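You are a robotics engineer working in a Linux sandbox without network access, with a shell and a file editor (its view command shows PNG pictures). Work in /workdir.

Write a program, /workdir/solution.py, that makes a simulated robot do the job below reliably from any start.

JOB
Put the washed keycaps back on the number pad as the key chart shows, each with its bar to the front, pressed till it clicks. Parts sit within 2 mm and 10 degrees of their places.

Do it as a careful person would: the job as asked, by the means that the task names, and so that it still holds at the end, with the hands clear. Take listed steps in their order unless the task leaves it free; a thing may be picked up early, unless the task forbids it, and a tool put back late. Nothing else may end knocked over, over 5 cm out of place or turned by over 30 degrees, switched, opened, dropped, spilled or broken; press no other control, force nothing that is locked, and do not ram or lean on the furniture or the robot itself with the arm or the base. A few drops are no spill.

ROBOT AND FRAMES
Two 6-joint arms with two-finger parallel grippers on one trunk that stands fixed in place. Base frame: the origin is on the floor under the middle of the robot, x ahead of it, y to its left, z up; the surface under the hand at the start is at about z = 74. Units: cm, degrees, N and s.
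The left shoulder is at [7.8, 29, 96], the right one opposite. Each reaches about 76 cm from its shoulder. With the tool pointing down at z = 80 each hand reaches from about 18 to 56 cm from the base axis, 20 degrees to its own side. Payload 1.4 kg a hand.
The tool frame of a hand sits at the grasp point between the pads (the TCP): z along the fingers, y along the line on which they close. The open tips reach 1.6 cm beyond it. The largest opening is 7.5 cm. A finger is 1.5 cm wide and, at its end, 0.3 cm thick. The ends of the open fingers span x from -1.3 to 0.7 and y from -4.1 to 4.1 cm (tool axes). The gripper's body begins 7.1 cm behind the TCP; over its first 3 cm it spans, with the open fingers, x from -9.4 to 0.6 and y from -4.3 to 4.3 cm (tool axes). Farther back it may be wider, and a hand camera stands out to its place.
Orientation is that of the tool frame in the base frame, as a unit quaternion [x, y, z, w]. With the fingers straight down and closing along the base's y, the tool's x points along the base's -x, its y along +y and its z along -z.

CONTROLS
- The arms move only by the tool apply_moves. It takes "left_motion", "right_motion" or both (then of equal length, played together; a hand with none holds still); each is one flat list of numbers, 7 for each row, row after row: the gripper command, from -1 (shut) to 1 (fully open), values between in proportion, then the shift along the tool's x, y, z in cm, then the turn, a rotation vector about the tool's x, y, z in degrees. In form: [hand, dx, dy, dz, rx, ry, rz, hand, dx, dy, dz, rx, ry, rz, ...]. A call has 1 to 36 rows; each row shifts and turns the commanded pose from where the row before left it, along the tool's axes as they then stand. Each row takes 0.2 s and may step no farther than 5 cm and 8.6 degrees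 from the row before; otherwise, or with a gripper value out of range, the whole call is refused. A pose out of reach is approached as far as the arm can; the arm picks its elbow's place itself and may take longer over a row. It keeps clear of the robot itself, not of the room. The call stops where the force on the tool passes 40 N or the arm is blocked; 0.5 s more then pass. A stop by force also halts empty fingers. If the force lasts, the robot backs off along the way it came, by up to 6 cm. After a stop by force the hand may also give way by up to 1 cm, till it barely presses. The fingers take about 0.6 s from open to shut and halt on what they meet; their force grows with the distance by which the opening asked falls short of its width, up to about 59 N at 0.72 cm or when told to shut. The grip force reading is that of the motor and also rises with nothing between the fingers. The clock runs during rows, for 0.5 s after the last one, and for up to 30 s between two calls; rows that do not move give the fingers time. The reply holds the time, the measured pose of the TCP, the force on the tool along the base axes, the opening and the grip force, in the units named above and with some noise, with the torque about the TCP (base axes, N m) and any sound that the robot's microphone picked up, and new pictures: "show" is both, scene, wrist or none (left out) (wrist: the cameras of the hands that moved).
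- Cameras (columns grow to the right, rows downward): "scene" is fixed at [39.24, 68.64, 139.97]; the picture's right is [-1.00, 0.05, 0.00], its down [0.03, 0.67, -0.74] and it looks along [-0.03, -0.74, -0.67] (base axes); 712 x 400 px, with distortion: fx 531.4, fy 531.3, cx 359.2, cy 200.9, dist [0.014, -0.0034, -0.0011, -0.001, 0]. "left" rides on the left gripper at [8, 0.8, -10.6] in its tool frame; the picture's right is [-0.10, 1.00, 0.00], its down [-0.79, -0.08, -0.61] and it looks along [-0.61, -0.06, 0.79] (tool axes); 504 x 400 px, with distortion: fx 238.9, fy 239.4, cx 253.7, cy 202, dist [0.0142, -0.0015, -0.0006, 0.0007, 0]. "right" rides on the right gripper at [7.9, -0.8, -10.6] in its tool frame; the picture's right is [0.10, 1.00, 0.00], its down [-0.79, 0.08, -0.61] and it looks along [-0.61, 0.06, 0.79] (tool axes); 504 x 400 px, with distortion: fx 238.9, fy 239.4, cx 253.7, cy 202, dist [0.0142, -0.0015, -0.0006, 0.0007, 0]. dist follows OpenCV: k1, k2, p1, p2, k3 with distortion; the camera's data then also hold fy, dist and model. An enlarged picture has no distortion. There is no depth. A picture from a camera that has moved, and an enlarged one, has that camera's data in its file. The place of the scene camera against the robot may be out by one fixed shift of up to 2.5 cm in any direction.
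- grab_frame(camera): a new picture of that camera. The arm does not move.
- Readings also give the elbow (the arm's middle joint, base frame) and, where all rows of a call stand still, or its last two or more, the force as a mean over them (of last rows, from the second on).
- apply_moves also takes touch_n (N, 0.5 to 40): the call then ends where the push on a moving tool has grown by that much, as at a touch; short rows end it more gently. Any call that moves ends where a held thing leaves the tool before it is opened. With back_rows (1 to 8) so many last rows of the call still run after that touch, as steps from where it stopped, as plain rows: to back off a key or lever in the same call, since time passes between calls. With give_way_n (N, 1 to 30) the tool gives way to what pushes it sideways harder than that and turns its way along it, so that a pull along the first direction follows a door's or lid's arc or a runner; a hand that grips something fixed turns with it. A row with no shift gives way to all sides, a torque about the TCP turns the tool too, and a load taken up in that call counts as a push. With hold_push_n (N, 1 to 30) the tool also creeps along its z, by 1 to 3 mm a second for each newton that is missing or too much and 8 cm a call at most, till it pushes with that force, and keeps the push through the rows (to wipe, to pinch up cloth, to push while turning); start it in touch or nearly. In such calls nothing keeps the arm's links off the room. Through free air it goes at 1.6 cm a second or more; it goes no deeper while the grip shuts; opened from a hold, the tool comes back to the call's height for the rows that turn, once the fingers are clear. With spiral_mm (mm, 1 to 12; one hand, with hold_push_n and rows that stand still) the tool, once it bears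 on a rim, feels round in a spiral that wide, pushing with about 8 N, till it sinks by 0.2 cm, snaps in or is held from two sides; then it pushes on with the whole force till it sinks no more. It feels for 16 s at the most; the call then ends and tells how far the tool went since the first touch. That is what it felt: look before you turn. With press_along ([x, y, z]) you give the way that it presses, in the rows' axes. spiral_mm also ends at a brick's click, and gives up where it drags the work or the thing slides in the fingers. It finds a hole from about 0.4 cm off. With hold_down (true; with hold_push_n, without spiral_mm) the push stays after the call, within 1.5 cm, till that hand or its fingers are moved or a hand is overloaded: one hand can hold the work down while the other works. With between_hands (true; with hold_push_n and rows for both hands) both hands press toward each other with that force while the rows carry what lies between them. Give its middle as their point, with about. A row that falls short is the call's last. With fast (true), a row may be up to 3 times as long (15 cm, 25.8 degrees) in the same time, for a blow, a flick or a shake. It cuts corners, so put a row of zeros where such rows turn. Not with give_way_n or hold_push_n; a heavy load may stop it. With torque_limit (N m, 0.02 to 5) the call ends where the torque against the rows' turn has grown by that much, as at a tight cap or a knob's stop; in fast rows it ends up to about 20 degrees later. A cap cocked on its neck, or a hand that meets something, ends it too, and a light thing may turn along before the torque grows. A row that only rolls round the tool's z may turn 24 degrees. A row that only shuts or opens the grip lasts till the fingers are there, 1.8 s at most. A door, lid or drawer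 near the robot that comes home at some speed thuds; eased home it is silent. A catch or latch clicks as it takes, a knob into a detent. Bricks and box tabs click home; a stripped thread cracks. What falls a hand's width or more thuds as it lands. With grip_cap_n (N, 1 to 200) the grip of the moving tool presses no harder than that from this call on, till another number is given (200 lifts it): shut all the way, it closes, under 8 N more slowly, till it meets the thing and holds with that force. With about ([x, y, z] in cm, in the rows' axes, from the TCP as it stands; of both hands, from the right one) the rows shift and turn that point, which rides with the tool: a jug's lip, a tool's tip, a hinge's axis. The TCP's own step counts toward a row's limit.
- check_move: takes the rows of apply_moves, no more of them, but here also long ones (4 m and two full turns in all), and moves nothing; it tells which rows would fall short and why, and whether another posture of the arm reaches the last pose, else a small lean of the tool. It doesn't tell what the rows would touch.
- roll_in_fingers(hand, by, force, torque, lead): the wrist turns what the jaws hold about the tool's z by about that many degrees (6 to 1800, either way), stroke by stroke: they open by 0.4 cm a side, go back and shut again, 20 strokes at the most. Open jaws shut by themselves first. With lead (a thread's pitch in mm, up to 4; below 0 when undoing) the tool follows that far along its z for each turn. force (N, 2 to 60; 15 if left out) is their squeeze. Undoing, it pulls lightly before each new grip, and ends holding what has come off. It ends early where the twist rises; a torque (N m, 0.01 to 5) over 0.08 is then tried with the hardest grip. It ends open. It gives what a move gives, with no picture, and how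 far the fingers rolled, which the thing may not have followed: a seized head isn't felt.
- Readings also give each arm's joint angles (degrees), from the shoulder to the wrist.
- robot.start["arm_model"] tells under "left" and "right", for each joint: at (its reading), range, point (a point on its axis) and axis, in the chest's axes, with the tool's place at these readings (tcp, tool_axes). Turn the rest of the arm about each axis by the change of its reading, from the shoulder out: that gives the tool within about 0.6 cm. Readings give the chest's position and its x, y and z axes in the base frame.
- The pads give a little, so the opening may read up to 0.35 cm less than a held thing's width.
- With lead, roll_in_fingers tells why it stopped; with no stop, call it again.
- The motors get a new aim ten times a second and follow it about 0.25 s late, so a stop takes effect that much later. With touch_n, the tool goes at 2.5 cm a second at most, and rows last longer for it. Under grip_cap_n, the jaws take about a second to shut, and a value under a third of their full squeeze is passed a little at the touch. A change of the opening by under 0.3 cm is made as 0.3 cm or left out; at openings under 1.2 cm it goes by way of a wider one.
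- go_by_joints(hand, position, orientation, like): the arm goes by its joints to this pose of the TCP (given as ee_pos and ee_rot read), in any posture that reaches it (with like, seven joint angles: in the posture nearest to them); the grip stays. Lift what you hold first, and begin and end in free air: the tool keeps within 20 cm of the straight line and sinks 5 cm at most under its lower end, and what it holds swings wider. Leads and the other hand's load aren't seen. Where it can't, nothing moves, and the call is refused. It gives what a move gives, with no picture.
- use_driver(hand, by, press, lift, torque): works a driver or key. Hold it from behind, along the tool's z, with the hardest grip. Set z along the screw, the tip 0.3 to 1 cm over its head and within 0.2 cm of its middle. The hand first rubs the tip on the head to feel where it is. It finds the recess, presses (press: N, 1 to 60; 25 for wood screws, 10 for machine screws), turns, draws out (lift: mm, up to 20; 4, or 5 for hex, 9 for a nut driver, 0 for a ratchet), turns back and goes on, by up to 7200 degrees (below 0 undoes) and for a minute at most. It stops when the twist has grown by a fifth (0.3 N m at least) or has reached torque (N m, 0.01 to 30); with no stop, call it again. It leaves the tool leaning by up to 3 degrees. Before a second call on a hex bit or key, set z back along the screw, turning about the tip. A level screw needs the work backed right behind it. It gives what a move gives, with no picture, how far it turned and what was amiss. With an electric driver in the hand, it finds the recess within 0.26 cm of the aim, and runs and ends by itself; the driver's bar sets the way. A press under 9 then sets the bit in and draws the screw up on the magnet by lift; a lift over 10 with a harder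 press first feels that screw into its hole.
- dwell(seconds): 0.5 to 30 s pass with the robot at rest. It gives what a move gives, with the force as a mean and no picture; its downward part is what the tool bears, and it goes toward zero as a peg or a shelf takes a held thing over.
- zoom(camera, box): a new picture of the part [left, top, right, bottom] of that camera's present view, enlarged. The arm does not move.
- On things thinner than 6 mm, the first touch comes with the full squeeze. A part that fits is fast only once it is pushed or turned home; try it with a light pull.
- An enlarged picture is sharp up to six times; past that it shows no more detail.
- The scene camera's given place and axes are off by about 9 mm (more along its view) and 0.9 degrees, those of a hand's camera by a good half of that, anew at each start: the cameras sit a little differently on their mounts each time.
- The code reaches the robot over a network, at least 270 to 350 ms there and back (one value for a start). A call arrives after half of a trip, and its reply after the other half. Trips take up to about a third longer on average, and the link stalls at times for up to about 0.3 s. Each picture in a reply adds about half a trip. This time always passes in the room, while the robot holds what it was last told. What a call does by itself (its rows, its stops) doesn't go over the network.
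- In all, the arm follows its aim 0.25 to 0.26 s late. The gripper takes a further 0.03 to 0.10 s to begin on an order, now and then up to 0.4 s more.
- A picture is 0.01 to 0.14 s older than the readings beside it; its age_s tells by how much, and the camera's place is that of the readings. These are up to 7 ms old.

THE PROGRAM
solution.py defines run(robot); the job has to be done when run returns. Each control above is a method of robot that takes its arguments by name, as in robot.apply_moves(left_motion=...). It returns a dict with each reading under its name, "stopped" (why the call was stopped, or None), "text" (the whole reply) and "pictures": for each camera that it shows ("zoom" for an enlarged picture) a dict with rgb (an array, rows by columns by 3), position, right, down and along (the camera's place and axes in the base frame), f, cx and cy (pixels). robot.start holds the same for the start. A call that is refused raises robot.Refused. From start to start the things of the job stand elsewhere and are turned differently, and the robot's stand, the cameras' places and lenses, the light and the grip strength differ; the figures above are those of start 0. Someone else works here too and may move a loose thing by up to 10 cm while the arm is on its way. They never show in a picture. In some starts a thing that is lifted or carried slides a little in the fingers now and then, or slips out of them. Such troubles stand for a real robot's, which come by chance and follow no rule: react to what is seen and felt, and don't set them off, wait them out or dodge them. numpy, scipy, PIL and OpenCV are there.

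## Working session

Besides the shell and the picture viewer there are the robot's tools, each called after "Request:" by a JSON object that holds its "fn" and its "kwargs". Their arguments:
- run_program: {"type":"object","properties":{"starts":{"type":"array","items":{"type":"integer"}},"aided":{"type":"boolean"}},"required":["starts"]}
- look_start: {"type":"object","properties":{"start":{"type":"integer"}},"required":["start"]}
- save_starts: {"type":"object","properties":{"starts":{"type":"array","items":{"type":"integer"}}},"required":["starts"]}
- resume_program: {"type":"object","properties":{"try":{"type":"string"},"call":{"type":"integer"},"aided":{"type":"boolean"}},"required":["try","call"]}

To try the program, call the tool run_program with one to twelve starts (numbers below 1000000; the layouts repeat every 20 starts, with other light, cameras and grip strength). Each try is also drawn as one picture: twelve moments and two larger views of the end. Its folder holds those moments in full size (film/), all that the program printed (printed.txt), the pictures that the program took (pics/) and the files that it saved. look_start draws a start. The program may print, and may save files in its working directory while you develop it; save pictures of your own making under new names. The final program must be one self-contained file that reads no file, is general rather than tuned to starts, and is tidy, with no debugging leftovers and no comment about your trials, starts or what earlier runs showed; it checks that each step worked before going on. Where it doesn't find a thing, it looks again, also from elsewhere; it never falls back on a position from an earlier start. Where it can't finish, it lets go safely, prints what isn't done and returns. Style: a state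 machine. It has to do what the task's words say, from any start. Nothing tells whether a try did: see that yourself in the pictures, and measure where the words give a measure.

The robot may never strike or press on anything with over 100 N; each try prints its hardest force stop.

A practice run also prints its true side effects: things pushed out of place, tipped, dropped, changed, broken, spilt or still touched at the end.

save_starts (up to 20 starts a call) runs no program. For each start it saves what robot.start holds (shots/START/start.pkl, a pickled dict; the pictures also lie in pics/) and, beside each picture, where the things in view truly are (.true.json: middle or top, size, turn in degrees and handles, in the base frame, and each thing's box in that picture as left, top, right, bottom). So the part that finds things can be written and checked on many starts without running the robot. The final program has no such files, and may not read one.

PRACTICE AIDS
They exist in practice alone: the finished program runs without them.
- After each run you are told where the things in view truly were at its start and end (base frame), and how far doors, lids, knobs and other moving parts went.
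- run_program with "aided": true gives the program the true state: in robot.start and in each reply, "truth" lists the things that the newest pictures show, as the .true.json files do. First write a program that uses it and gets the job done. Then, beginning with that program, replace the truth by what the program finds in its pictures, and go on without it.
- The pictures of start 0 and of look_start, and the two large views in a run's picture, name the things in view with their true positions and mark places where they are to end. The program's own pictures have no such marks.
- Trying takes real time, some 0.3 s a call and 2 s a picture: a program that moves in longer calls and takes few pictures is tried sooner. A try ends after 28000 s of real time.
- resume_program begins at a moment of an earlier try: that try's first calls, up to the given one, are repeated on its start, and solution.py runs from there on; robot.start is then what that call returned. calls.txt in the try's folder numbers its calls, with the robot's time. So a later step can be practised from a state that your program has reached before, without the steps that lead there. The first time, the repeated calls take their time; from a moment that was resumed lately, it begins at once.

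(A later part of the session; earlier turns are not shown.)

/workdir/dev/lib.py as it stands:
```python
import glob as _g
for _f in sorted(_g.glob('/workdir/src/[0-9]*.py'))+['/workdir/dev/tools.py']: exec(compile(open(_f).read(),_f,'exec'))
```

```bash
cd /workdir && cat src/65_look.py; cat dev/tools.py dev/sab.py dev/sab2.py dev/summ.py
```

```text
# ---------------------------------------------------------------- looking

CARRY_Z = PAD_Z + RIM_Z + HOVER + GRIP_HEIGHT + TIP_Z
NEAR, FAR = 22, 29  # distances from which the table is viewed


def patches(middle, step, R=np.eye(3)):
    """The middles of three by three squares about a point."""
    return [middle + R[:3, :2] @ each for each in product((0, -step, step), repeat=2)]


class Lookout:
    """The arms, what is known, and the ways of finding out more. arm and key are the ones at work."""

    def __init__(self, robot):
        self.arms = [Arm(robot, hand) for hand in ('left', 'right')]
        self.belief = Belief(self.arms)
        self.arm, self.key, self.last_seen = self.arms[0], None, {}

    def use(self, arm):
        for other in self.arms:
            if other is not arm:
                other.park()
        self.arm = arm
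        return arm

    def view(self, point, distance, yaw=0, arms=None):
        """Bring a camera over a point of the table. True if one got there."""
        arm, T = plan_view(arms or self.arms, np.r_[point[:2], TABLE_Z], distance, yaw)
        return arm is not None and self.use(arm).travel(T, CARRY_Z, OPEN if arm.hold is None else None)

    def frame(self, point, width):
        """A picture that is about that wide at a point of the room."""
        return self.arm.look(point, np.clip(2.1 * norm(point - self.arm.camera[:3, 3]) / width, 1, 6))

    def wanted(self):
        """The caps being looked for: the one at work, or all unknown ones before the work begins."""
        return [key for key in self.belief.missing() if self.key in (None, key)]

    def expected(self):
        """Where the cap at work is looked for first."""
        return self.last_seen.get(self.key, self.belief.pad[:3, 3])

    def unexplored(self, point):
        """Whether a point lies within reach and beside all that is known."""
        in_reach = any(norm(point[:2] - arm.chain.base) < REACH for arm in self.arms)
        return in_reach and self.belief.clearance(point[None]) > 0.8

    def spot_pad(self):
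        """Look for the pad anywhere in view. True if it was found."""
        arm, belief = self.arm, self.belief
        guesses = pad_guesses(arm.look(), arm.camera, arm.hidden(self.key, 0.25))[:2]
        for guess in guesses + [belief.pad] * (self.key is not None):
            picture = self.frame(guess[:3, 3], 21)
            T, share, cov = catch_pad(picture, inv(arm.camera) @ guess, belief.seated, arm.hidden(self.key))
            log('  spot_pad', (arm.camera @ T)[:3, 3], round(yaw_of(arm.camera @ T)), round(share, 2))  # dev
            if self.credible(T, share):
                belief.saw_pad(arm, T, cov)
                return True
        return False

    def credible(self, T, share):
        """Whether a fit of the pad can be trusted; it takes less where it agrees with what is known."""
        seen, known = self.arm.camera @ T, self.belief.pad
        agrees = norm((seen - known)[:2, 3]) < 0.7 and angle_between(seen, known) < 6
        return share > (0.6 if agrees else PAD_SHARE) and lean_of(seen) < 10 and abs(seen[2, 3] - PAD_Z) < 3

    def track_pad(self, picture, seated=None):
        """Fit the pad near where it should be. Gives its pose as the arm sees it, or None."""
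        arm, belief, fits = self.arm, self.belief, []
        guess = inv(arm.camera) @ belief.pad
        for search, depth in ((0.6, 0), (1.5, 0), (1.5, 0.7), (1.5, -0.7)):
            fits.append(fit_pad(picture, shifted(guess, UP * depth), seated or belief.seated, arm.hidden(self.key),
                                [1, 1, 1, 2, 2, 3], search))
            if fits[-1][1] > PAD_SHARE:
                break
        T, share, cov = max(fits, key=lambda fit: fit[1])
        log('  pad', round(share, 2))  # dev
        return belief.saw_pad(arm, T, cov) if self.credible(T, share) else None

    def read_cap(self, picture, point, reach):
        """Note the cap that stands near a point of the table. Gives its name and its pose as seen, or two Nones."""
        arm = self.arm
        readings = read_print(picture, arm.camera, point, reach=reach)
        log('  read', readings[0][1], round(float(readings[0][0]), 2), readings[1][1], round(float(readings[1][0]), 2))  # dev
        fits = [(likeness, key, *fit_cap(picture, key, inv(arm.camera) @ guess, arm.fingers(), [1, 1, 1, 3, 3, 8], 0.1))
                for likeness, key, guess in readings if likeness > max(LIKENESS, readings[0][0] - 0.06)]
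        if fits:
            _, key, T, share, cov = max(fits, key=lambda fit: fit[0] + fit[3])
            if share > CAP_SHARE and standing(arm.camera @ T) and key not in self.belief.seated:
                return key, self.belief.saw_cap(arm, key, T, cov)
            log('  POOR cap fit', key, share)  # dev
        return None, None

    def fallen_near(self, picture, point, reach, pad):
        """The rating and the pose of the best shape near a point that could be the cap at work."""
        arm, belief = self.arm, self.belief
        known = belief.known_edges(picture, arm.camera, pad, self.key)
        fits = find_fallen(picture, arm.camera, self.key, point, reach, arm.fingers(), known)
        rating, T = next((fit for fit in fits if belief.possible(self.key, fit[1])), (0, None))
        log('  fallen', round(rating), '' if T is None else (apply(T, MIDDLE), round(lean_of(T))))  # dev
        return rating / (1.3 if EXTRA[self.key].any() else 1), T

    def spot_cap(self, point, reach):
        """Look closely at a point. Gives the name of the cap there, its pose as seen, and whether its print was read."""
        arm, belief = self.arm, self.belief
        raised = point[2] > TABLE_Z + 1.5
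        picture = self.frame(point, 10 if raised else 8.4)
        key, T = (None, None) if raised else self.read_cap(picture, point, reach)
        if key or self.key not in belief.missing():
            return key, T, key is not None
        pad = self.track_pad(picture) if raised else None
        rating, T = self.fallen_near(picture, point, reach + 0.5, belief.pad if pad is None else pad)
        if rating < FALLEN_RATING + max(0, norm((point - self.expected())[:2]) - 10) / 2:
            return None, None, False
        key, upright = self.read_cap(picture, T[:3, 3], 0.6) if standing(T) else (None, None)
        if key:
            return key, upright, True
        return self.key, belief.saw_cap(arm, self.key, inv(arm.camera) @ T, np.eye(6)), False

    def scan(self, blanks=4):
        """Look closely at the things in view that are not yet known, till so many have turned out to be no caps."""
        points = cap_guesses(self.arm.look(), self.arm.camera, self.arm.hidden(self.key, 0.25))
        if self.key in self.last_seen:
            points.sort(key=lambda point: norm((point - self.expected())[:2]))
        for point in points:
            if self.wanted() and blanks and self.unexplored(point):
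                blanks -= self.spot_cap(point, 1.2)[0] is None

    def sweep(self, point):
        """Go over the table about a point tile by tile, for the print of a cap that does not stand out."""
        arm = self.arm
        for tile in patches(np.r_[point[:2], TABLE_Z + CAP_HEIGHT], 12):
            if self.wanted() and arm.wide.inside(arm.wide.pixels(apply(inv(arm.camera), tile))):
                picture = self.frame(tile, 20)
                found = [read_print(picture, arm.camera, patch, [self.key], 2.1)[0] for patch in patches(tile, 4)]
                found = [(likeness, T[:3, 3]) for likeness, _, T in found if self.unexplored(T[:3, 3])]
                likeness, place = max(found, key=lambda each: each[0], default=(0, None))
                log('  sweep', tile, round(float(likeness), 2), place)  # dev
                if likeness > 0.9 * LIKENESS:
                    self.read_cap(self.frame(place, 8.4), place, 1.2)

    def comb(self, point):
        """Go over the surroundings of a point patch by patch, for a cap that lies on or against something."""
        middle = np.r_[point[:2], TABLE_Z + 1.5]
        picture = self.frame(middle, 21)
        pad = self.belief.pad
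        found = [self.fallen_near(picture, patch, 3.1, pad) for patch in patches(middle, 5.4, pad)]
        for rating, T in sorted(found, key=lambda each: -each[0])[:3]:
            if self.wanted() and rating > 0.7 * FALLEN_RATING:
                self.spot_cap(apply(T, MIDDLE), 1.0)

    def follow_cap(self, cap):
        """Fit a standing cap anew from close by. Gives its pose as the arm now sees it."""
        arm = self.arm
        picture = arm.look(apply(cap, UP * 0.6), 4.5)
        T, share, cov = fit_cap(picture, self.key, inv(arm.camera) @ cap, arm.fingers(), [1, 1, 1, 3, 3, 5], 0.5)
        log('  follow', round(share, 2))  # dev
        return self.belief.saw_cap(arm, self.key, T, cov) if share > CAP_SHARE else cap

    def see_held(self, zoom):
        """Fit the held cap and the pad in one picture. Gives whether the cap showed, and the pad's pose or None."""
        arm = self.arm
        cap = (arm.tool @ arm.hold)[:3, 3]
        toward = apply(self.belief.pad, UP * 2) - cap
        picture = arm.look(cap + toward * min(0.5, 1.6 / norm(toward)), zoom)
        for search in (0.5, 1.0):
            T, share, _ = fit_cap(picture, self.key, inv(arm.mount) @ arm.hold, arm.fingers(), [0.4, 0.4, 0.4, 8, 8, 5], search)
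            log('  held', twist_of(inv(self.plan.hold) @ arm.mount @ T), round(share, 2), arm.opening)  # dev
            if share > CAP_SHARE:
                arm.hold = arm.mount @ T
                return True, self.track_pad(picture)
        return False, None

    def shows_print(self, picture, key, seat):
        """Whether a cap's print shows at a pose on the pad."""
        def marks_at(T):
            return picture.visible(T, legend_marks(key), self.arm.fingers() @ T)

        guess = inv(self.arm.camera) @ seat
        T, share, _ = picture.match(guess, marks_at, [0.15, 0.15, 0.03, 1, 1, 5], 0.15)
        log('  print', key, twist_of(inv(guess) @ T), round(share, 2))  # dev
        return share > 0.75 and norm((T - guess)[:3, 3]) < 0.3


import pickle, os, glob, builtins, time
np.set_printoptions(precision=2,suppress=True,linewidth=200)
def log(*a):
    if os.path.exists('.link'):
        with open('dev.txt','a') as f: builtins.print(*a,file=f)
    else: builtins.print(*a)
def sheet(ims,n,out='/workdir/v/m.png',scale=1,labels=None):
    H=max(i.shape[0] for i in ims);W=max(i.shape[1] for i in ims);T=[]
    for k,i in enumerate(ims):
        t=np.zeros((H,W,3),np.uint8);t[:i.shape[0],:i.shape[1]]=np.clip(i if i.ndim==3 else i[...,None],0,255)
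        t=cv2.resize(t,None,fx=scale,fy=scale,interpolation=cv2.INTER_AREA)
        if labels is not None: cv2.putText(t,str(labels[k]),(2,12),0,0.45,(255,255,0),1)
        T.append(t)
    while len(T)%n:T.append(T[0]*0)
    cv2.imwrite(out,np.vstack([np.hstack(T[i:i+n]) for i in range(0,len(T),n)])[...,::-1])
def draw(v,T,P,col=(0,255,0),im=None,s=1):
    if im is None: im=cv2.resize(np.clip(v.rgb*1.3,0,255).astype(np.uint8),None,fx=s,fy=s,interpolation=cv2.INTER_CUBIC)
    for u in (v.pixels(apply(T,P[:,:3]))+.5)*s-.5:
        if np.abs(u).max()<5000: cv2.circle(im,tuple(np.round(u*16).astype(int)),8,col,-1,cv2.LINE_AA,4)
    return im
def read(r,h): return pose(r[h+'_ee_pos'],Rotation.from_quat(r[h+'_ee_rot']).as_matrix())
HIST=[];CALLS=[0]
def dev_move(a,r,steps):
    CALLS[0]+=1
    HIST.append(('move',a.hand,np.array([q for g,q in steps]),a.q.copy(),a.offset.copy(),{k:v for k,v in r.items() if k not in('pictures','text','truth')}))
    extra=[l for l in r['text'].split('\n') if not l.startswith(('left_','right_','chest','clock','left joints','right joints','truth','stops so far'))]
    if extra:log('   TEXT',CALLS[0],extra)
def dev_settle(a):
    CALLS[0]+=1
    HIST.append(('move',a.hand,np.array([a.aim]),a.q.copy(),a.offset.copy(),{'stopped':None,a.hand+'_opening':a.opening}))
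def dev_look(a,shot):
    CALLS[0]+=1
    HIST.append(('look',a.hand,{k:v for k,v in shot.items() if k!='rgb'},a.q.copy(),a.offset.copy(),a.opening,a.mount.copy(),CALLS[0],a.camera))
def truth(r):
    return {t['name'].split()[0]:t for t in r.get('truth',[])}
def dev_state(j,state):
    b=j.belief
    HIST.append(('state',state.name,j.key,CALLS[0],b.pad.copy(),dict(b.loose),dict(b.seated),j.arm.hold))
    HIST.append(('job',CALLS[0],state.name,freeze(j)))
    log(CALLS[0],state.name,j.key,round(time.time()-T0))
def dev_fault():
    import traceback;log(traceback.format_exc())
def dev_release(j):
    a,b=j.arm,j.belief
    if j.key not in b.seated:return
    p=a.look(apply(b.pad,SPOT[j.key]*.7+UP*2.5),2.7)
    T,sh,cov=fit_pad(p,inv(a.camera)@b.pad,b.seated,a.fingers(),[1,1,1,2,2,3],.8)
    U,sh2,_=fit_cap(p,j.key,T@b.seated[j.key],a.fingers(),[.3,.3,.3,5,5,5],.2)
    log('  AFTER',twist_of(pose(-SPOT[j.key])@inv(T)@U),round(sh,2),round(sh2,2))
def freeze(j):
    import copy
    def f(v):
        if isinstance(v,Arm):return('ARM',v.hand)
        if isinstance(v,Plan):return('PLAN',[f(x) for x in v])
        if isinstance(v,(list,tuple)):return type(v)(f(x) for x in v)
        if isinstance(v,State):return('STATE',v.name)
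        if isinstance(v,dict) and any(isinstance(k,Arm) for k in v):return('BYARM',{k.hand:x for k,x in v.items()})
        return copy.deepcopy(v)
    d=lambda o:{k:f(v) for k,v in vars(o).items() if k not in('robot','wide','chain','belief','arms')}
    return d(j),d(j.belief),[d(a) for a in j.arms]
def thaw(robot,run,call,last=True):
    st,H=pickle.load(open(sorted(glob.glob(f'/workdir/runs/{run}*'))[0]+'/log.pkl','rb'))
    now=robot.start;robot.start=st;j=Job(robot);A={a.hand:a for a in j.arms}
    _,_,state,(dj,db,da)=[h for h in H if h[0]=='job' and h[1]==call][-1 if last else 0]
    def g(v):
        if isinstance(v,tuple) and len(v)==2 and isinstance(v[0],str):
            if v[0]=='ARM':return A[v[1]]
            if v[0]=='PLAN':return Plan(*[g(x) for x in v[1]])
            if v[0]=='STATE':return State[v[1]]
            if v[0]=='BYARM':return{A[k]:x for k,x in v[1].items()}
        if isinstance(v,(list,tuple)):return type(v)(g(x) for x in v)
        return v
    for o,d in zip([j,j.belief]+j.arms,[dj,db]+da):
        for k,v in d.items():setattr(o,k,g(v))
    CALLS[0]=call;return j,State[state]
def old_arm(robot,run,call,hand='left'):
    st,H=pickle.load(open(sorted(glob.glob(f'/workdir/runs/{run}*'))[0]+'/log.pkl','rb'));robot.start=st;a=Arm(robot,hand)
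    for h in [h for h in H if h[0] in('move','look')][:call]:
        if h[1]!=hand:continue
        a.q,a.offset=h[3],h[4]
        if h[0]=='move':a.aim=h[2][-1] if not h[5]['stopped'] else h[3];a.opening=h[5][hand+'_opening']
        else:a.mount=h[6]
    CALLS[0]=call;return a
T0=time.time()
if 'Job' in globals():
  _run=run
  def run(robot):
    try:globals().get('experiment',_run)(robot)
    except Exception:
        import traceback;log(traceback.format_exc());raise
    finally:
        pickle.dump(({k:v for k,v in robot.start.items()},HIST),open('log.pkl','wb'));log('END',CALLS[0],round(time.time()-T0))
def experiment(robot):
    rng=np.random.default_rng(int(abs(robot.start['left_ee_pos'][0])*1000+abs(robot.start['right_ee_pos'][1])*100));done=set();carry=Job.carry
    def sab(j):
        a=j.arm
        if j.key not in done and j.plan.goal is None:
            done.add(j.key)
            if rng.random()<0.6:
                G=shifted(j.belief.seat(j.key,RIM_Z)@inv(a.hold),UP*HOVER);f=min(1,rng.uniform(.3,1.15))
                q=a.q+(a.joints(G)-a.q)*f;T=a.chain.tool(q+a.offset);T[2,3]=CARRY_Z;T[:2,3]+=rng.normal(0,.6,2)
                a.travel(T,CARRY_Z);log('  !Sabotage',round(f,2));a.send([a.opening+1.2,a.opening+1.2,0,0])
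        return carry(j)
    Job.carry=sab;Job(robot).run()
def experiment(robot):
    rng=np.random.default_rng(int(abs(robot.start['left_ee_pos'][0])*1000+abs(robot.start['right_ee_pos'][1])*100));done=set();carry=Job.carry;approach=Job.approach
    def sab(j):
        b=j.belief
        if j.key not in done and j.plan.goal is None:
            done.add(j.key)
            if rng.random()<0.4:
                a=rng.uniform(0,6.3);d=rng.uniform(1,10)*np.array([np.cos(a),np.sin(a)]);d[0]=min(d[0],3);y=rng.uniform(-25,25)
                b.pad=flat_pose(*b.pad[:2,3]+d,PAD_Z,yaw_of(b.pad)+y);log('  !PadShift',d,round(y))
        return carry(j)
    Job.carry=sab;Job(robot).run()
import sys,glob,re
# one line per pick; with -q only the picks with something unusual
quiet='-q' in sys.argv
nums=lambda s:[float(x) for x in re.findall(r'-?\d+\.?\d*',s)]
for d in sorted(sum((glob.glob(f'/workdir/runs/{a}*') for a in sys.argv[1:] if a!='-q'),[])):
    print('==',d.split('/')[-1]);line='';odd=False;g=i=0
    def flush():
        if line and(odd or not quiet or g>3 or i>2):print(line)
    for l in open(d+'/dev.txt'):
        l=l.rstrip();add=''
        m=re.match(r'(\d+) ([A-Z_]+) (\S+) (\d+)',l)
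        if m:
            if m[2] in('APPROACH','PUSH'):flush();line=f'{m[1]} {m[3]}';odd=False;g=i=0;add=' PUSH'*(m[2]=='PUSH')
            elif m[2]=='SEARCH':add=' S'*(m[3]!='None')
            elif m[2] not in('CHOOSE','GRASP','CARRY','INSERT','PRESS','RELEASE','FREE','SET_DOWN','FINISH','CALIBRATE','INSPECT') and int(m[1])>6:add=f' <{m[2]}@{m[1]}>'
        elif l.startswith('  plan'):
            w=l.split();line+=' '+w[1][0]+w[3]
            if 'regrasp' in l:
                line+='R'
                if w[5]!='0':add=w[5]+str([round(x,1) for x in nums(l)[-3:]]).replace(' ','')
        elif l.startswith('  at grasp'):n=nums(l);g+=1;line+=' g' if quiet and g<4 else f' g({(n[0]**2+n[1]**2)**.5:.2f},{n[2]:.2f})'
        elif l.startswith('  held'):
            n=nums(l)
            if ' h' not in line:line+=f' h{n[2]:.2f}'
            if n[6]<.8:add=f' heldshare{n[6]}'
        elif l.startswith('  pad '):
            if nums(l)[0]<.85:add=f' pad{nums(l)[0]}'
        elif l.startswith('  spot_pad'):
            if nums(l)[-1]<.85:add=f' spot{nums(l)[-1]}'
        elif l.startswith('  INSERT'):n=nums(l);i+=1;line+=f' I({n[0]:.2f},{n[1]:.2f},{n[2]:.2f})'
        elif l.startswith('  fallen'):add=(' f'+l.split()[1])*(nums(l)[0]>15)
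        elif l.startswith('  follow'):add=f' follow{nums(l)[0]}'*(nums(l)[0]<.7)
        elif l.startswith('  print'):add=f' print-{l.split()[1]}{nums(l)[-1]}'*(nums(l)[-1]<.85)
        elif l.startswith('mount'):add=f' mount{nums(l)[-1]}'*(nums(l)[-1]<.85)
        elif l.startswith('  PRESS'):line+=' P'+l.split()[1];add='' if 'True' in l else '!NOCLICK'
        elif 'TEXT' in l:
            if 'blocked' in l:line+=' blk';add=' OUTSIDE'*('outside' in l and ' I(' not in line)
            elif 'left the tool' in l:add=' LEFT'
            elif 'snap' not in l:add=' '+l.strip()[9:110]
        elif 'Poke' in l:line+=' k'
        elif 'Report' in l:add=(' '+l.strip())*(l.count('[]')<3)
        elif 'MOVED' in l:add=(' '+l.strip())*(line!='')
        elif l.startswith('END'):add=' '+l
        elif re.search('POOR|Traceback|Error|^  ![A-Za-z]',l):add=' '+l.strip()[:110]
        if add:line+=add;odd=True
    flush()
```

```bash
cd /workdir && cat src/70_job.py; head -c 1500 src/25_legends.py
```

```text
# ---------------------------------------------------------------- the job

PRESS_FORCES = (17, 22, 26, 32)
MAX_PICKS, MAX_LANDINGS, MAX_FAULTS = 15, 8, 6


class State(Enum):
    CALIBRATE = auto()
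    FIND_PAD = auto()
    SEARCH = auto()
    CHOOSE = auto()
    APPROACH = auto()
    GRASP = auto()
    CARRY = auto()
    INSERT = auto()
    PRESS = auto()
    PUT_ASIDE = auto()
    SET_DOWN = auto()
    RELEASE = auto()
    FREE = auto()
    PUSH = auto()
    LOST = auto()
    RECOVER = auto()
    INSPECT = auto()
    FINISH = auto()
    DONE = auto()


class Job(Lookout):
    """The state machine: each state is the method of that name, and gives the next state."""

    def __init__(self, robot):
        super().__init__(robot)
        self.robot, self.plan, self.target = robot, None, None
        self.views, self.tries = [], Counter()
        self.trim, self.landings, self.press_force = np.zeros(3), 0, PRESS_FORCES[0]
        self.clicked, self.checked, self.unread = set(), set(), set()
        self.faults, self.quitting = 0, False

    def run(self):
        state = State.CALIBRATE
        while state is not State.DONE and self.faults < 2 * MAX_FAULTS:
            dev_state(self, state)  # dev
            try:
                state = getattr(self, state.name.lower())()
            except Dropped:
                print(f'The cap "{self.key}" slipped out of the fingers.')
                self.last_seen[self.key] = (self.arm.tool @ self.arm.hold)[:3, 3]
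                log('  !Dropped', self.last_seen[self.key])  # dev
                self.arm.hold, state = None, State.LOST
            except (self.robot.Refused, ValueError, cv2.error) as fault:
                dev_fault()  # dev
                print(f'{state.name} failed: {fault}')
                self.faults, state = self.faults + 1, State.RECOVER
        self.report()

    def report(self):
        seated = self.belief.seated
        left = {'not on the pad': [key for key in CHART if key not in seated],
                'on the pad, but no click was heard': [key for key in seated if key not in self.clicked],
                'clicked, but not seen in place afterwards': [key for key in self.clicked if key not in self.checked]}
        for what, keys in left.items():
            if keys:
                print(f'Not done, {what}: {", ".join(keys)}.')
        if not any(left.values()):
            print('All caps have clicked home and were seen in their places.')
        log('  !Report', left)  # dev

    def again(self, what, limit):
        """Count one more try of something with the cap at work; False once there have been too many."""
        self.tries[what, self.key] += 1
        return self.tries[what, self.key] <= limit

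    def table_views(self, yaw=0):
        y = self.belief.pad[1, 3]
        points = (37, y - 12), (58, y - 16), (37, y + 14), (57, y + 20), (47, y + 26), (46, y - 24), (64, y), (32, y)
        return [(point, FAR, yaw) for point in points]

    def urgency(self, key):
        """Fallen caps come first, then the rows from the back, each from the right; caps that keep failing wait."""
        cap, (column, row) = self.belief.loose[key], CHART[key]
        return -(self.tries['pick', key] // 8), cap[2, 3] > PAD_Z + 1.3, not standing(cap), -row, column

    def offset_from_seat(self, pad):
        """The shift and turn of the held cap from the foot of its switch."""
        return twist_of(pose(-SPOT[self.key]) @ inv(pad) @ self.arm.tool @ self.arm.hold)

    def seatable(self):
        """Whether the cap can go onto its switch as it is held now."""
        tips = apply(inv(self.arm.hold), TIPS)
        goal = self.belief.seat(self.key) @ inv(self.arm.hold)
        log('  grip', round(tips[:, 2].min(), 2), tips[:, :2].mean(0), round(self.arm.room(shifted(goal, UP * HOVER))))  # dev
        fits = tips[:, 2].min() > (0.52 if self.belief.flanks(self.key, self.arm.hold) else 0.3)
        return fits and norm(tips[:, :2].mean(0)) < 0.75 and self.arm.room(shifted(goal, UP * HOVER)) > 0

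    def fingers_in_place(self):
        """Whether the open fingers are where they should shut."""
        arm, exact = self.arm, self.plan.goal is None
        if standing(self.target) and self.key not in self.unread:
            self.target = self.follow_cap(self.target)
        miss = apply(arm.tool, UP * TIP_Z) - apply(self.target @ self.plan.reach, UP * TIP_Z)
        log('  at grasp', miss)  # dev
        sideways = miss @ arm.tool[:3, 1]
        astride = norm(miss[:2] - sideways * arm.tool[:2, 1]) < 0.28 and abs(sideways) < 0.4
        return astride and (-0.13 < miss[2] < 0.17 if exact else -0.3 < miss[2] < 0.2 + 0.15 * (not standing(self.target)))

    def press_home(self):
        """Press harder and harder till the cap clicks. True if it did."""
        for force in PRESS_FORCES:
            if force >= self.press_force and self.arm.press(force):
                self.press_force = min(force, PRESS_FORCES[-2])
                self.clicked.add(self.key)
                break
        log('  PRESS', force, self.key in self.clicked)  # dev
        return self.key in self.clicked

    def note_seated(self):
        self.belief.loose.pop(self.key, None)
        self.belief.seated[self.key] = pose(SPOT[self.key] + UP * SEAT_Z)

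    # ---- states

    def calibrate(self):
        for arm in self.arms:
            arm.settle()
            arm.park()
            for x, y in ((34, 36), (36, 26), (30, 20)):
                if arm.calibrate():
                    break
                arm.travel(pose([x, y * arm.side, 90], pointing(0, 0)), 86)
        return State.FIND_PAD

    def find_pad(self):
        holding, found = self.arm.hold is not None, False
        for point in (self.belief.pad[:2, 3], (50, 18), (50, -8), (40, 5), (56, 5)):
            for arm in [self.arm] if holding else self.arms:
                if self.view(point, FAR, arms=[arm]):
                    found |= self.spot_pad()
                    if self.key is None and found:
                        self.scan()
            if found:
                self.views = self.table_views()
                return State.CARRY if holding else State.SEARCH
        print('The number pad was not found.')
        self.quitting = True
        return State.PUT_ASIDE if holding else State.FINISH

    def search(self):
        if not self.wanted() or not self.views:
            return State.CHOOSE
        point, distance, yaw = self.views.pop(0)
        if self.view(point, distance, yaw):
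            pad = self.belief.pad[:3, 3]
            if distance == NEAR and norm(point[:2] - pad[:2]) < 10 and self.track_pad(self.frame(pad, 21)) is None:
                self.spot_pad()
            self.scan(4 + self.tries['search', self.key])
            if self.key is not None and self.wanted():
                (self.comb if distance == NEAR else self.sweep)(point)
        return State.SEARCH

    def lost(self):
        point, pad = self.expected(), self.belief.pad[:3, 3]
        places = [point] if norm((point - pad)[:2]) < 3 else [point, pad]
        near = [(place, NEAR, yaw) for yaw in (0, 50, -50) for place in places]
        far = self.table_views((0, 35, -35)[self.tries['search', self.key] % 3])
        if self.key in self.last_seen:
            self.views = near[:len(places)] + [(point, FAR, 0)] + near[len(places):] + far
        else:
            self.views = far + near
        return State.SEARCH if self.again('search', 8) else State.CHOOSE

    def choose(self):
        belief = self.belief
        if self.quitting:
            return State.FINISH
        keys = [key for key in belief.loose if self.tries['pick', key] < MAX_PICKS]
        if not keys:
            for self.key in belief.missing():
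                if self.again('last search', 2):
                    return State.LOST
            return State.INSPECT
        self.key = key = max(keys, key=self.urgency)
        self.again('pick', MAX_PICKS)
        if belief.on_stem(key) and self.again('push', 3):
            return State.PUSH
        limit = 0 if key in self.unread else 85 + 40 * self.tries['set down', key]
        self.plan = plan_seating(belief, key, limit) or plan_regrasp(belief, key, grasps(belief, key, DEEP_GRIP))
        if self.plan is None:
            del belief.loose[key]
            return State.LOST
        return State.APPROACH

    def approach(self):
        plan, key, cap = self.plan, self.key, self.belief.loose[self.key]
        log('  plan', plan.arm.hand, 'tilt', round(np.degrees(np.arcsin(-(cap @ plan.reach)[2, 0]))), 'regrasp' * (plan.goal is not None), round(lean_of(cap)), cap[:3, 3])  # dev
        if not self.use(plan.arm).travel(shifted(cap @ plan.reach, UP * HOVER), CARRY_Z, plan.opening):
            plan.arm.shunned.append(cap @ plan.reach)
            return State.CHOOSE
        self.last_seen[key] = middle = apply(self.belief.loose.pop(key), MIDDLE)
        name, seen, read = self.spot_cap(middle, 1.5)
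        if name != key:
            plan.arm.shunned.append(cap @ plan.reach)
            return State.LOST
        if not read:
            seen = min(spun(key, seen), key=partial(angle_between, cap))
            if plan.goal is None and standing(seen):
                self.unread.add(key)
        if angle_between(seen, cap) > 20 or norm(apply(seen, MIDDLE) - middle) > 1.5 or (plan.goal is None and not read):
            log('  !Replan', round(angle_between(seen, cap)), apply(seen, MIDDLE) - middle)  # dev
            return State.CHOOSE
        spin = turn(turn_of(seen[:3, :3] @ cap[:3, :3].T) * UP)
        self.target = pose(apply(seen, MIDDLE), spin @ cap[:3, :3]) @ pose(-MIDDLE)
        return State.GRASP

    def grasp(self):
        arm, plan, lag = self.arm, self.plan, self.arm.lag.copy()
        for attempt in range(7 if plan.goal is None else 4):
            if arm.land(self.target @ plan.reach, 1.0 if attempt else HOVER) and self.fingers_in_place():
                break
        else:
            arm.lag = lag  # something is in the way, so these landings tell nothing about the joints
        arm.send([0, 0])
        log('  shut', arm.opening)  # dev
        taper = plan.width - arm.opening  # a cap narrows upward, so this tells how high it is gripped
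        if not -0.2 < taper < 0.75:
            log('  !Missed', arm.opening)  # dev
            arm.shunned.append(self.target @ plan.reach)
            return State.RELEASE
        least = 0.295 if self.belief.flanks(self.key, plan.hold) else 0.22
        if plan.goal is None and not least < taper < 0.54 and self.again('grip', 4):
            log('  !Regrip', arm.opening)  # dev
            arm.send([plan.opening])
            return State.GRASP
        arm.hold = plan.hold
        self.belief.take(self.key)
        return State.CARRY

    def carry(self):
        arm, goal = self.arm, self.plan.goal
        if goal is None:
            if not self.seatable():
                return State.PUT_ASIDE
            goal = self.belief.seat(self.key, RIM_Z) @ inv(arm.hold)
        arm.travel(shifted(goal, UP * HOVER), np.clip(arm.tool[2, 3] + 2.5, CARRY_Z, CARRY_Z + 2))
        self.trim, self.landings = np.zeros(3), 0
        return State.INSERT if self.plan.goal is None else State.SET_DOWN

    def insert(self):
        arm, belief = self.arm, self.belief
        held, pad = self.see_held(3.2 if self.landings else 2.7)
        if held and pad is None and self.again('find pad', 2):
            return State.FIND_PAD
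        if pad is not None and self.seatable():
            miss = self.offset_from_seat(pad)
            if self.landings:
                log('  INSERT', miss)  # dev
                if norm(miss[:2]) < 0.2 and miss[2] < 1.71:
                    return State.PRESS
                self.trim -= (0.5 if self.landings == 1 else 0.35) * pad[:3, :2] @ np.clip(miss[:2], -0.6, 0.6)
            if self.landings < MAX_LANDINGS:
                self.landings += 1
                arm.land(shifted(belief.seat(self.key, REST_Z, pad), self.trim) @ inv(arm.hold), 1.8, 3)
                return State.INSERT
        arm.shunned.append(belief.seat(self.key) @ inv(self.plan.hold))
        return State.PUT_ASIDE

    def press(self):
        arm = self.arm
        hold, arm.hold = arm.hold, None
        if self.press_home():
            self.note_seated()
            return State.RELEASE
        arm.hold = hold
        _, pad = self.see_held(3.2)
        if pad is not None and norm(self.offset_from_seat(pad)[:3] - UP * REST_Z) > 0.3:
            return State.INSERT if self.again('press', 2) else State.PUT_ASIDE
        self.belief.loose[self.key] = self.belief.seat(self.key)
        return State.RELEASE

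    def put_aside(self):
        self.arm.send([0])
        self.plan = plan_regrasp(self.belief, self.key, [(0, 0, self.plan._replace(hold=self.arm.hold))])
        return State.CARRY

    def set_down(self):
        arm, key, goal = self.arm, self.key, self.plan.goal
        arm.land(shifted(goal, -0.3 * UP), 1.8, 1)
        self.belief.loose[key] = on_table(key, at_rest(goal @ arm.hold))
        self.unread.discard(key)
        self.tries['set down', key] += lean_of(goal @ arm.hold) < 20
        return State.RELEASE

    def release(self):
        arm, key, belief = self.arm, self.key, self.belief
        among_keys = key in belief.seated or belief.on_stem(key)
        spare = (0.5, 0.35, 0.17)[belief.flanks(key, self.plan.hold)] if among_keys else 1.2
        arm.hold, self.target, opening = None, arm.tool, max(arm.opening, 1.2) + spare
        for _ in range(3):
            if arm.send([opening, opening, *arm.rise(self.target[2, 3] + 2)]):
                break
        return State.FREE if among_keys else State.CHOOSE

    def free(self):
        """A finger that is caught between two keys keeps the hand from rising: rock it out."""
        arm = self.arm
        log('  rose', round(arm.tool[2, 3] - self.target[2, 3], 2))  # dev
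        if arm.tool[2, 3] > self.target[2, 3] + 1.15:
            return State.CHOOSE
        if not self.again('free', 8):
            print('A finger is caught between the keys.')
            arm.send([arm.joints(self.target)])
            return State.DONE
        log('  !Rock')  # dev
        tip, spread = shifted(self.target, 1.2 * UP) @ pose(UP * TIP_Z), 8 + 2 * self.tries['free', self.key]
        poses = [tip @ pose(R=turn([0, spread * side, 0])) @ pose(-UP * TIP_Z) for side in (1, -1, 1, -1, 1, -1, 0)]
        if self.tries['free', self.key] > 2:
            arm.send([0, 0, self.plan.width - 0.45 + 0.15 * (self.tries['free', self.key] % 3 + 1)])
        arm.send([arm.joints(T) for T in poses if arm.room(T) > 0])
        arm.send(arm.rise(self.target[2, 3] + 2.2))
        return State.FREE

    def push(self):
        belief, key = self.belief, self.key
        top = apply(belief.seat(key), UP * CAP_HEIGHT)
        arm, T = plan_push(self.arms, top)
        if arm is None or not self.use(arm).travel(shifted(T, UP * HOVER), CARRY_Z, 0):
            return State.CHOOSE
        for attempt in range(6):
            picture = arm.look(top, 3)
            pad = self.track_pad(picture, belief.seated | {key: pose(SPOT[key] + UP * REST_Z)})
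            if pad is None or not (attempt or self.shows_print(picture, key, belief.seat(key, REST_Z, pad))):
                arm.shunned.append(T)
                self.last_seen[key] = belief.loose.pop(key)[:3, 3]
                return State.LOST
            top = apply(belief.seat(key, REST_Z, pad), UP * CAP_HEIGHT)
            log('  !Poke', apply(arm.tool, POKE) - top)  # dev
            if attempt and norm((apply(arm.tool, POKE) - top)[:2]) < 0.2 + 0.03 * attempt:
                if self.press_home() or not self.again('full push', 1):
                    self.note_seated()
                break
            arm.land(pose(top - T[:3, :3] @ POKE, T[:3, :3]), 1.5, 3)
        return State.CHOOSE

    def recover(self):
        self.quitting |= self.faults >= MAX_FAULTS
        self.arm.settle()
        if self.arm.hold is not None:
            return State.PUT_ASIDE
        return State.FIND_PAD if self.key is None and not self.quitting else State.CHOOSE

    def inspect(self):
        belief = self.belief
        for yaw in (0, 30, -30):
            if len(self.checked) < len(belief.seated) and self.view(belief.pad[:3, 3], NEAR - 3, yaw):
                picture = self.frame(apply(belief.pad, UP * 2), 15)
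                pad = self.track_pad(picture)
                if pad is not None:
                    self.checked |= {key for key, T in belief.seated.items() if self.shows_print(picture, key, pad @ T)}
        return State.FINISH

    def finish(self):
        for arm in self.arms:
            arm.park()
        return State.DONE


def run(robot):
    Job(robot).run()


# Outlines of the printed symbols (ink on the left), as x y pairs in steps of 0.04 mm.
LEGENDS = {
    'lock': '-40 57 -42 54 -42 16 -41 7 -37 -2 -31 -6 -22 -9 -12 -8 -2 0 4 -8 16 -7 18 -4 17 57 4 58 1 56 -1 14 '
            '-6 7 -14 4 -22 8 -24 16 -25 55 -29 58 | 125 51 120 57 110 59 99 57 90 49 82 56 75 59 64 58 54 51 52 '
            '52 49 58 37 58 35 54 36 -6 49 -8 52 -4 53 33 56 42 62 46 69 44 73 38 74 -4 76 -7 87 -8 90 -6 92 37 '
            '95 42 101 46 108 44 111 38 113 -6 116 -8 128 -6 129 -4 128 42 | -130 76 -130 -6 -128 -8 -119 -8 -114 '
            '-5 -114 47 -112 48 -108 44 -79 -7 -75 -8 -59 -7 -58 -4 -58 76 -61 78 -69 78 -74 74 -74 22 -75 20 -80 '
            '26 -109 76 -120 78',
    'slash': '30 134 5 134 2 130 -35 -63 -33 -66 -8 -66 -4 -62 32 132',
    'star': '6 108 -7 108 -11 106 -11 87 -13 83 -17 82 -30 88 -34 88 -40 76 -40 72 -39 69 -22 65 -20 62 -21 58 '
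            '-32 46 -34 42 -30 38 -20 31 -17 31 -14 33 -6 47 -2 50 3 48 14 31 19 32 30 41 30 45 18 58 17 62 20 65 '
            '37 70 38 75 32 88 29 88 15 82 11 83 9 86 10 103',
    'minus': '-122 58 -122 14 -118 9 118 10 121 14 121 57 117 62 -116 62 -120 61',
    'seven': '62 133 -65 133 -69 131 -70 106 -67 102 23 102 27 99 -7 45 -28 3 -35 -21 -39 -42 -41 -60 -38 -64 -5 '
             '-65 0 -62 4 -26 16 13 30 43 65 101 66 129',
    'eight': '-12 26 3 26 12 24 22 17 25 11 28 1 27 -17 22 -28 13 -35 0 -38 -16 -35 -25 -28 -29 -21 -31 -2 -28 10 '
             '-23 19 | -22 133 -39 128 -51 120 -60 109
```

```bash
cd /workdir && cat dev/t_read2.py; cat dev/rl.py; python3 dev/summ.py -q 040_start52 | tail -30
```

```text
exec(open('/workdir/dev/rl.py').read())
import re
def rp(picture, camera, point, k, reach=1.5):
    plane = pose([*point[:2], TABLE_Z + PRINT_Z]);m=8
    colours, _, points = picture.top_view(inv(camera) @ plane, 0.625 + reach, PRINT_SCALE, NOTHING)
    grey = cv2.GaussianBlur(colours @ np.float32(CHANNEL[BRIGHT]), (0, 0), 0.5)+8
    K=cv2.getStructuringElement(cv2.MORPH_ELLIPSE,(k,k)) if k else None
    ims=[grey,grey] if not k else [grey/cv2.morphologyEx(grey,cv2.MORPH_CLOSE,K),-cv2.morphologyEx(grey,cv2.MORPH_OPEN,K)/grey]
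    P=[standardised(np.lib.stride_tricks.sliding_window_view(g, PRINT_DISC.shape)[..., PRINT_DISC]).reshape(-1,PRINT_DISC.sum()) for g in ims]
    return {key:float((P[key in TEAL] @ np.float32(print_templates(key).T)).max()) for key in CHART}
R=[];KS=(0,7,9,13,17)
for run in sys.argv[1:]:
    st,H,L=load(run);S=[h for h in H if h[0]=='state']
    for c,l in L.items():
        if l.shot['f']<600 or l.state not in('APPROACH','SEARCH','FIND_PAD'):continue
        p=pic(l);pt=p.on_plane(inv(l.camera),(p.size/2)[None].astype(float),TABLE_Z+.6)[0]
        after=[h for h in S if h[3]>=c][0][5];near=[k for k,T in after.items() if norm((T[:3,3]-pt)[:2])<1.4 and standing(T)]
        R.append((run,c,l.state,near[0] if near else None,[rp(p,l.camera,pt,k) for k in KS]))
pickle.dump(R,open(f'/tmp/read_{sys.argv[1]}.pkl','wb'))
exec(open('/workdir/dev/lib.py').read())
import json,sys
class Look:pass
def load(run):
    d=sorted(glob.glob(f'/workdir/runs/{run}*'))[0];st,H=pickle.load(open(d+'/log.pkl','rb'));fs=sorted(glob.glob(d+'/pics/*zoom.png'));L={};k=len(fs)-sum(h[0]=='look' for h in H);S=None
    for h in H:
        if h[0]=='state':S=h
        if h[0]=='look':
            l=Look();_,l.hand,l.shot,l.q,l.offset,l.opening,l.mount,l.call,l.camera=h;l.file=fs[k];k+=1
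            _,l.state,l.key,_,l.pad,l.loose,l.seated,l.hold=S;L[l.call]=l;l.fingers=finger_bodies(l.opening)@l.mount
    return st,H,L
def pic(l): return Picture(dict(l.shot,rgb=cv2.imread(l.file)[...,::-1]))
def show_fit(p,T,marks,s=2,im=None,gain=1.3):
    if im is None: im=cv2.resize(np.clip(p.rgb*gain,0,255).astype(np.uint8),None,fx=s,fy=s,interpolation=cv2.INTER_CUBIC)
    uv,n=p.normals(T,marks);m,st,_=p.edges(uv,n,marks[:,6].astype(int),2.)
    ok=(np.abs(m)<1)&(st>6);draw(p,T,marks[ok],(0,255,0),im,s);draw(p,T,marks[~ok&(st>6)],(255,255,0),im,s);draw(p,T,marks[st<=6],(0,255,255),im,s);return im
LAST=[None]
_fit=Picture.fit
def _f(self,T,marks_at,*a,**k):
    r=_fit(self,T,marks_at,*a,**k);LAST[0]=marks_at;return r
Picture.fit=_f
331 plus l10 g g !Sabotage 1 !Dropped [48.96  6.16 78.14] <LOST@340> S f67 pad0.84 f68 S
346 plus PUSH print-plus0.62 <LOST@348> S f68 pad0.83 f69 S
354 plus PUSH print-plus0.64 <LOST@356> S f69 pad0.83 f68 S
363 plus PUSH print-plus0.64 <LOST@365> S f68 pad0.82 f68 S
371 plus l35R14[48.9,5.9,75.9] pad0.8 f68 g
402 five l25 g !Sabotage 0.51 !Dropped [51.19  3.38 78.1 ] <LOST@411> S f20 f16 f18 f71 f33 S
430 four l0 g g g g(0.18,-0.18) g(0.20,0.29) g(0.23,0.14) LEFT !Missed 0.0
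447 four l15 g !Sabotage 0.63 !Dropped [53.38 15.68 78.15] <LOST@454> S f21 f28 f57 f57 S
475 three l5 g !Sabotage 0.81 !Dropped [48.15 12.11 78.04] <LOST@482> S f66 f66 f17 f20 f23 f66 S
488 three l45R179[45.0,13.6,76.5] f42 g
495 three r-25R102[32.0,15.0,74.9] f49 g
504 three l5 !Replan 85 [-0.63 -1.06  0.02]
508 three l5 f60 !Replan 0 [-0.1  -0.05  0.02]
532 two l25 g g g !Sabotage 0.67 !Dropped [47.72  5.14 78.06] <LOST@543> S f71 S
547 two r-25R180[51.1,-3.4,75.1] f66 g g
557 two r-25R102[35.8,-7.0,74.9] f64 g
588 enter l5 g g !Sabotage 0.96 !Dropped [45.14  6.54 78.26] <LOST@597> S f78 f21 f76 S
605 enter PUSH k k k P22
612 dot l5 g !Sabotage 0.9 !Dropped [44.55 11.31 78.15] <LOST@619> S f45 f19 f61 S
625 dot l0R20[43.2,10.9,75.5] f56 g
664 eight l40R103[45.5,2.4,74.9] <LOST@668> S f20 f52 f62 S
675 eight l45R103[45.6,2.6,74.9] <LOST@677> S f21 f21 f53 f18 f17 f62 S
685 eight l45R103[45.6,2.6,74.9] <LOST@687> S f21 f21 f52 f27 f17 f61 S
697 eight l-20R103[45.6,2.6,74.9] f60 g g g g(0.19,1.34)
707 eight l10 f68 !Replan 2 [ 0.79  0.75 -0.2 ]
709 eight l0R f25 !Replan 0 [-1.8  -0.99  0.03]
711 eight r0R f29 !Replan 102 [1.92 0.87 0.48] <LOST@715> S f20 S
724 seven l5 g LEFT !Dropped [45.85  6.4  79.15] <LOST@733> S f21 f24 f29 f24 f35 f26 S
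742 seven l-25R100[52.9,2.0,75.0] f48 g g
750 seven l5 g h-0.01 I(0.04,-0.08,1.68) P26 !Report {'not on the pad': ['eight'], 'on the pad, but no click was heard': [], 'clicked, but not seen in place afterwards': []} END 764 1985
```

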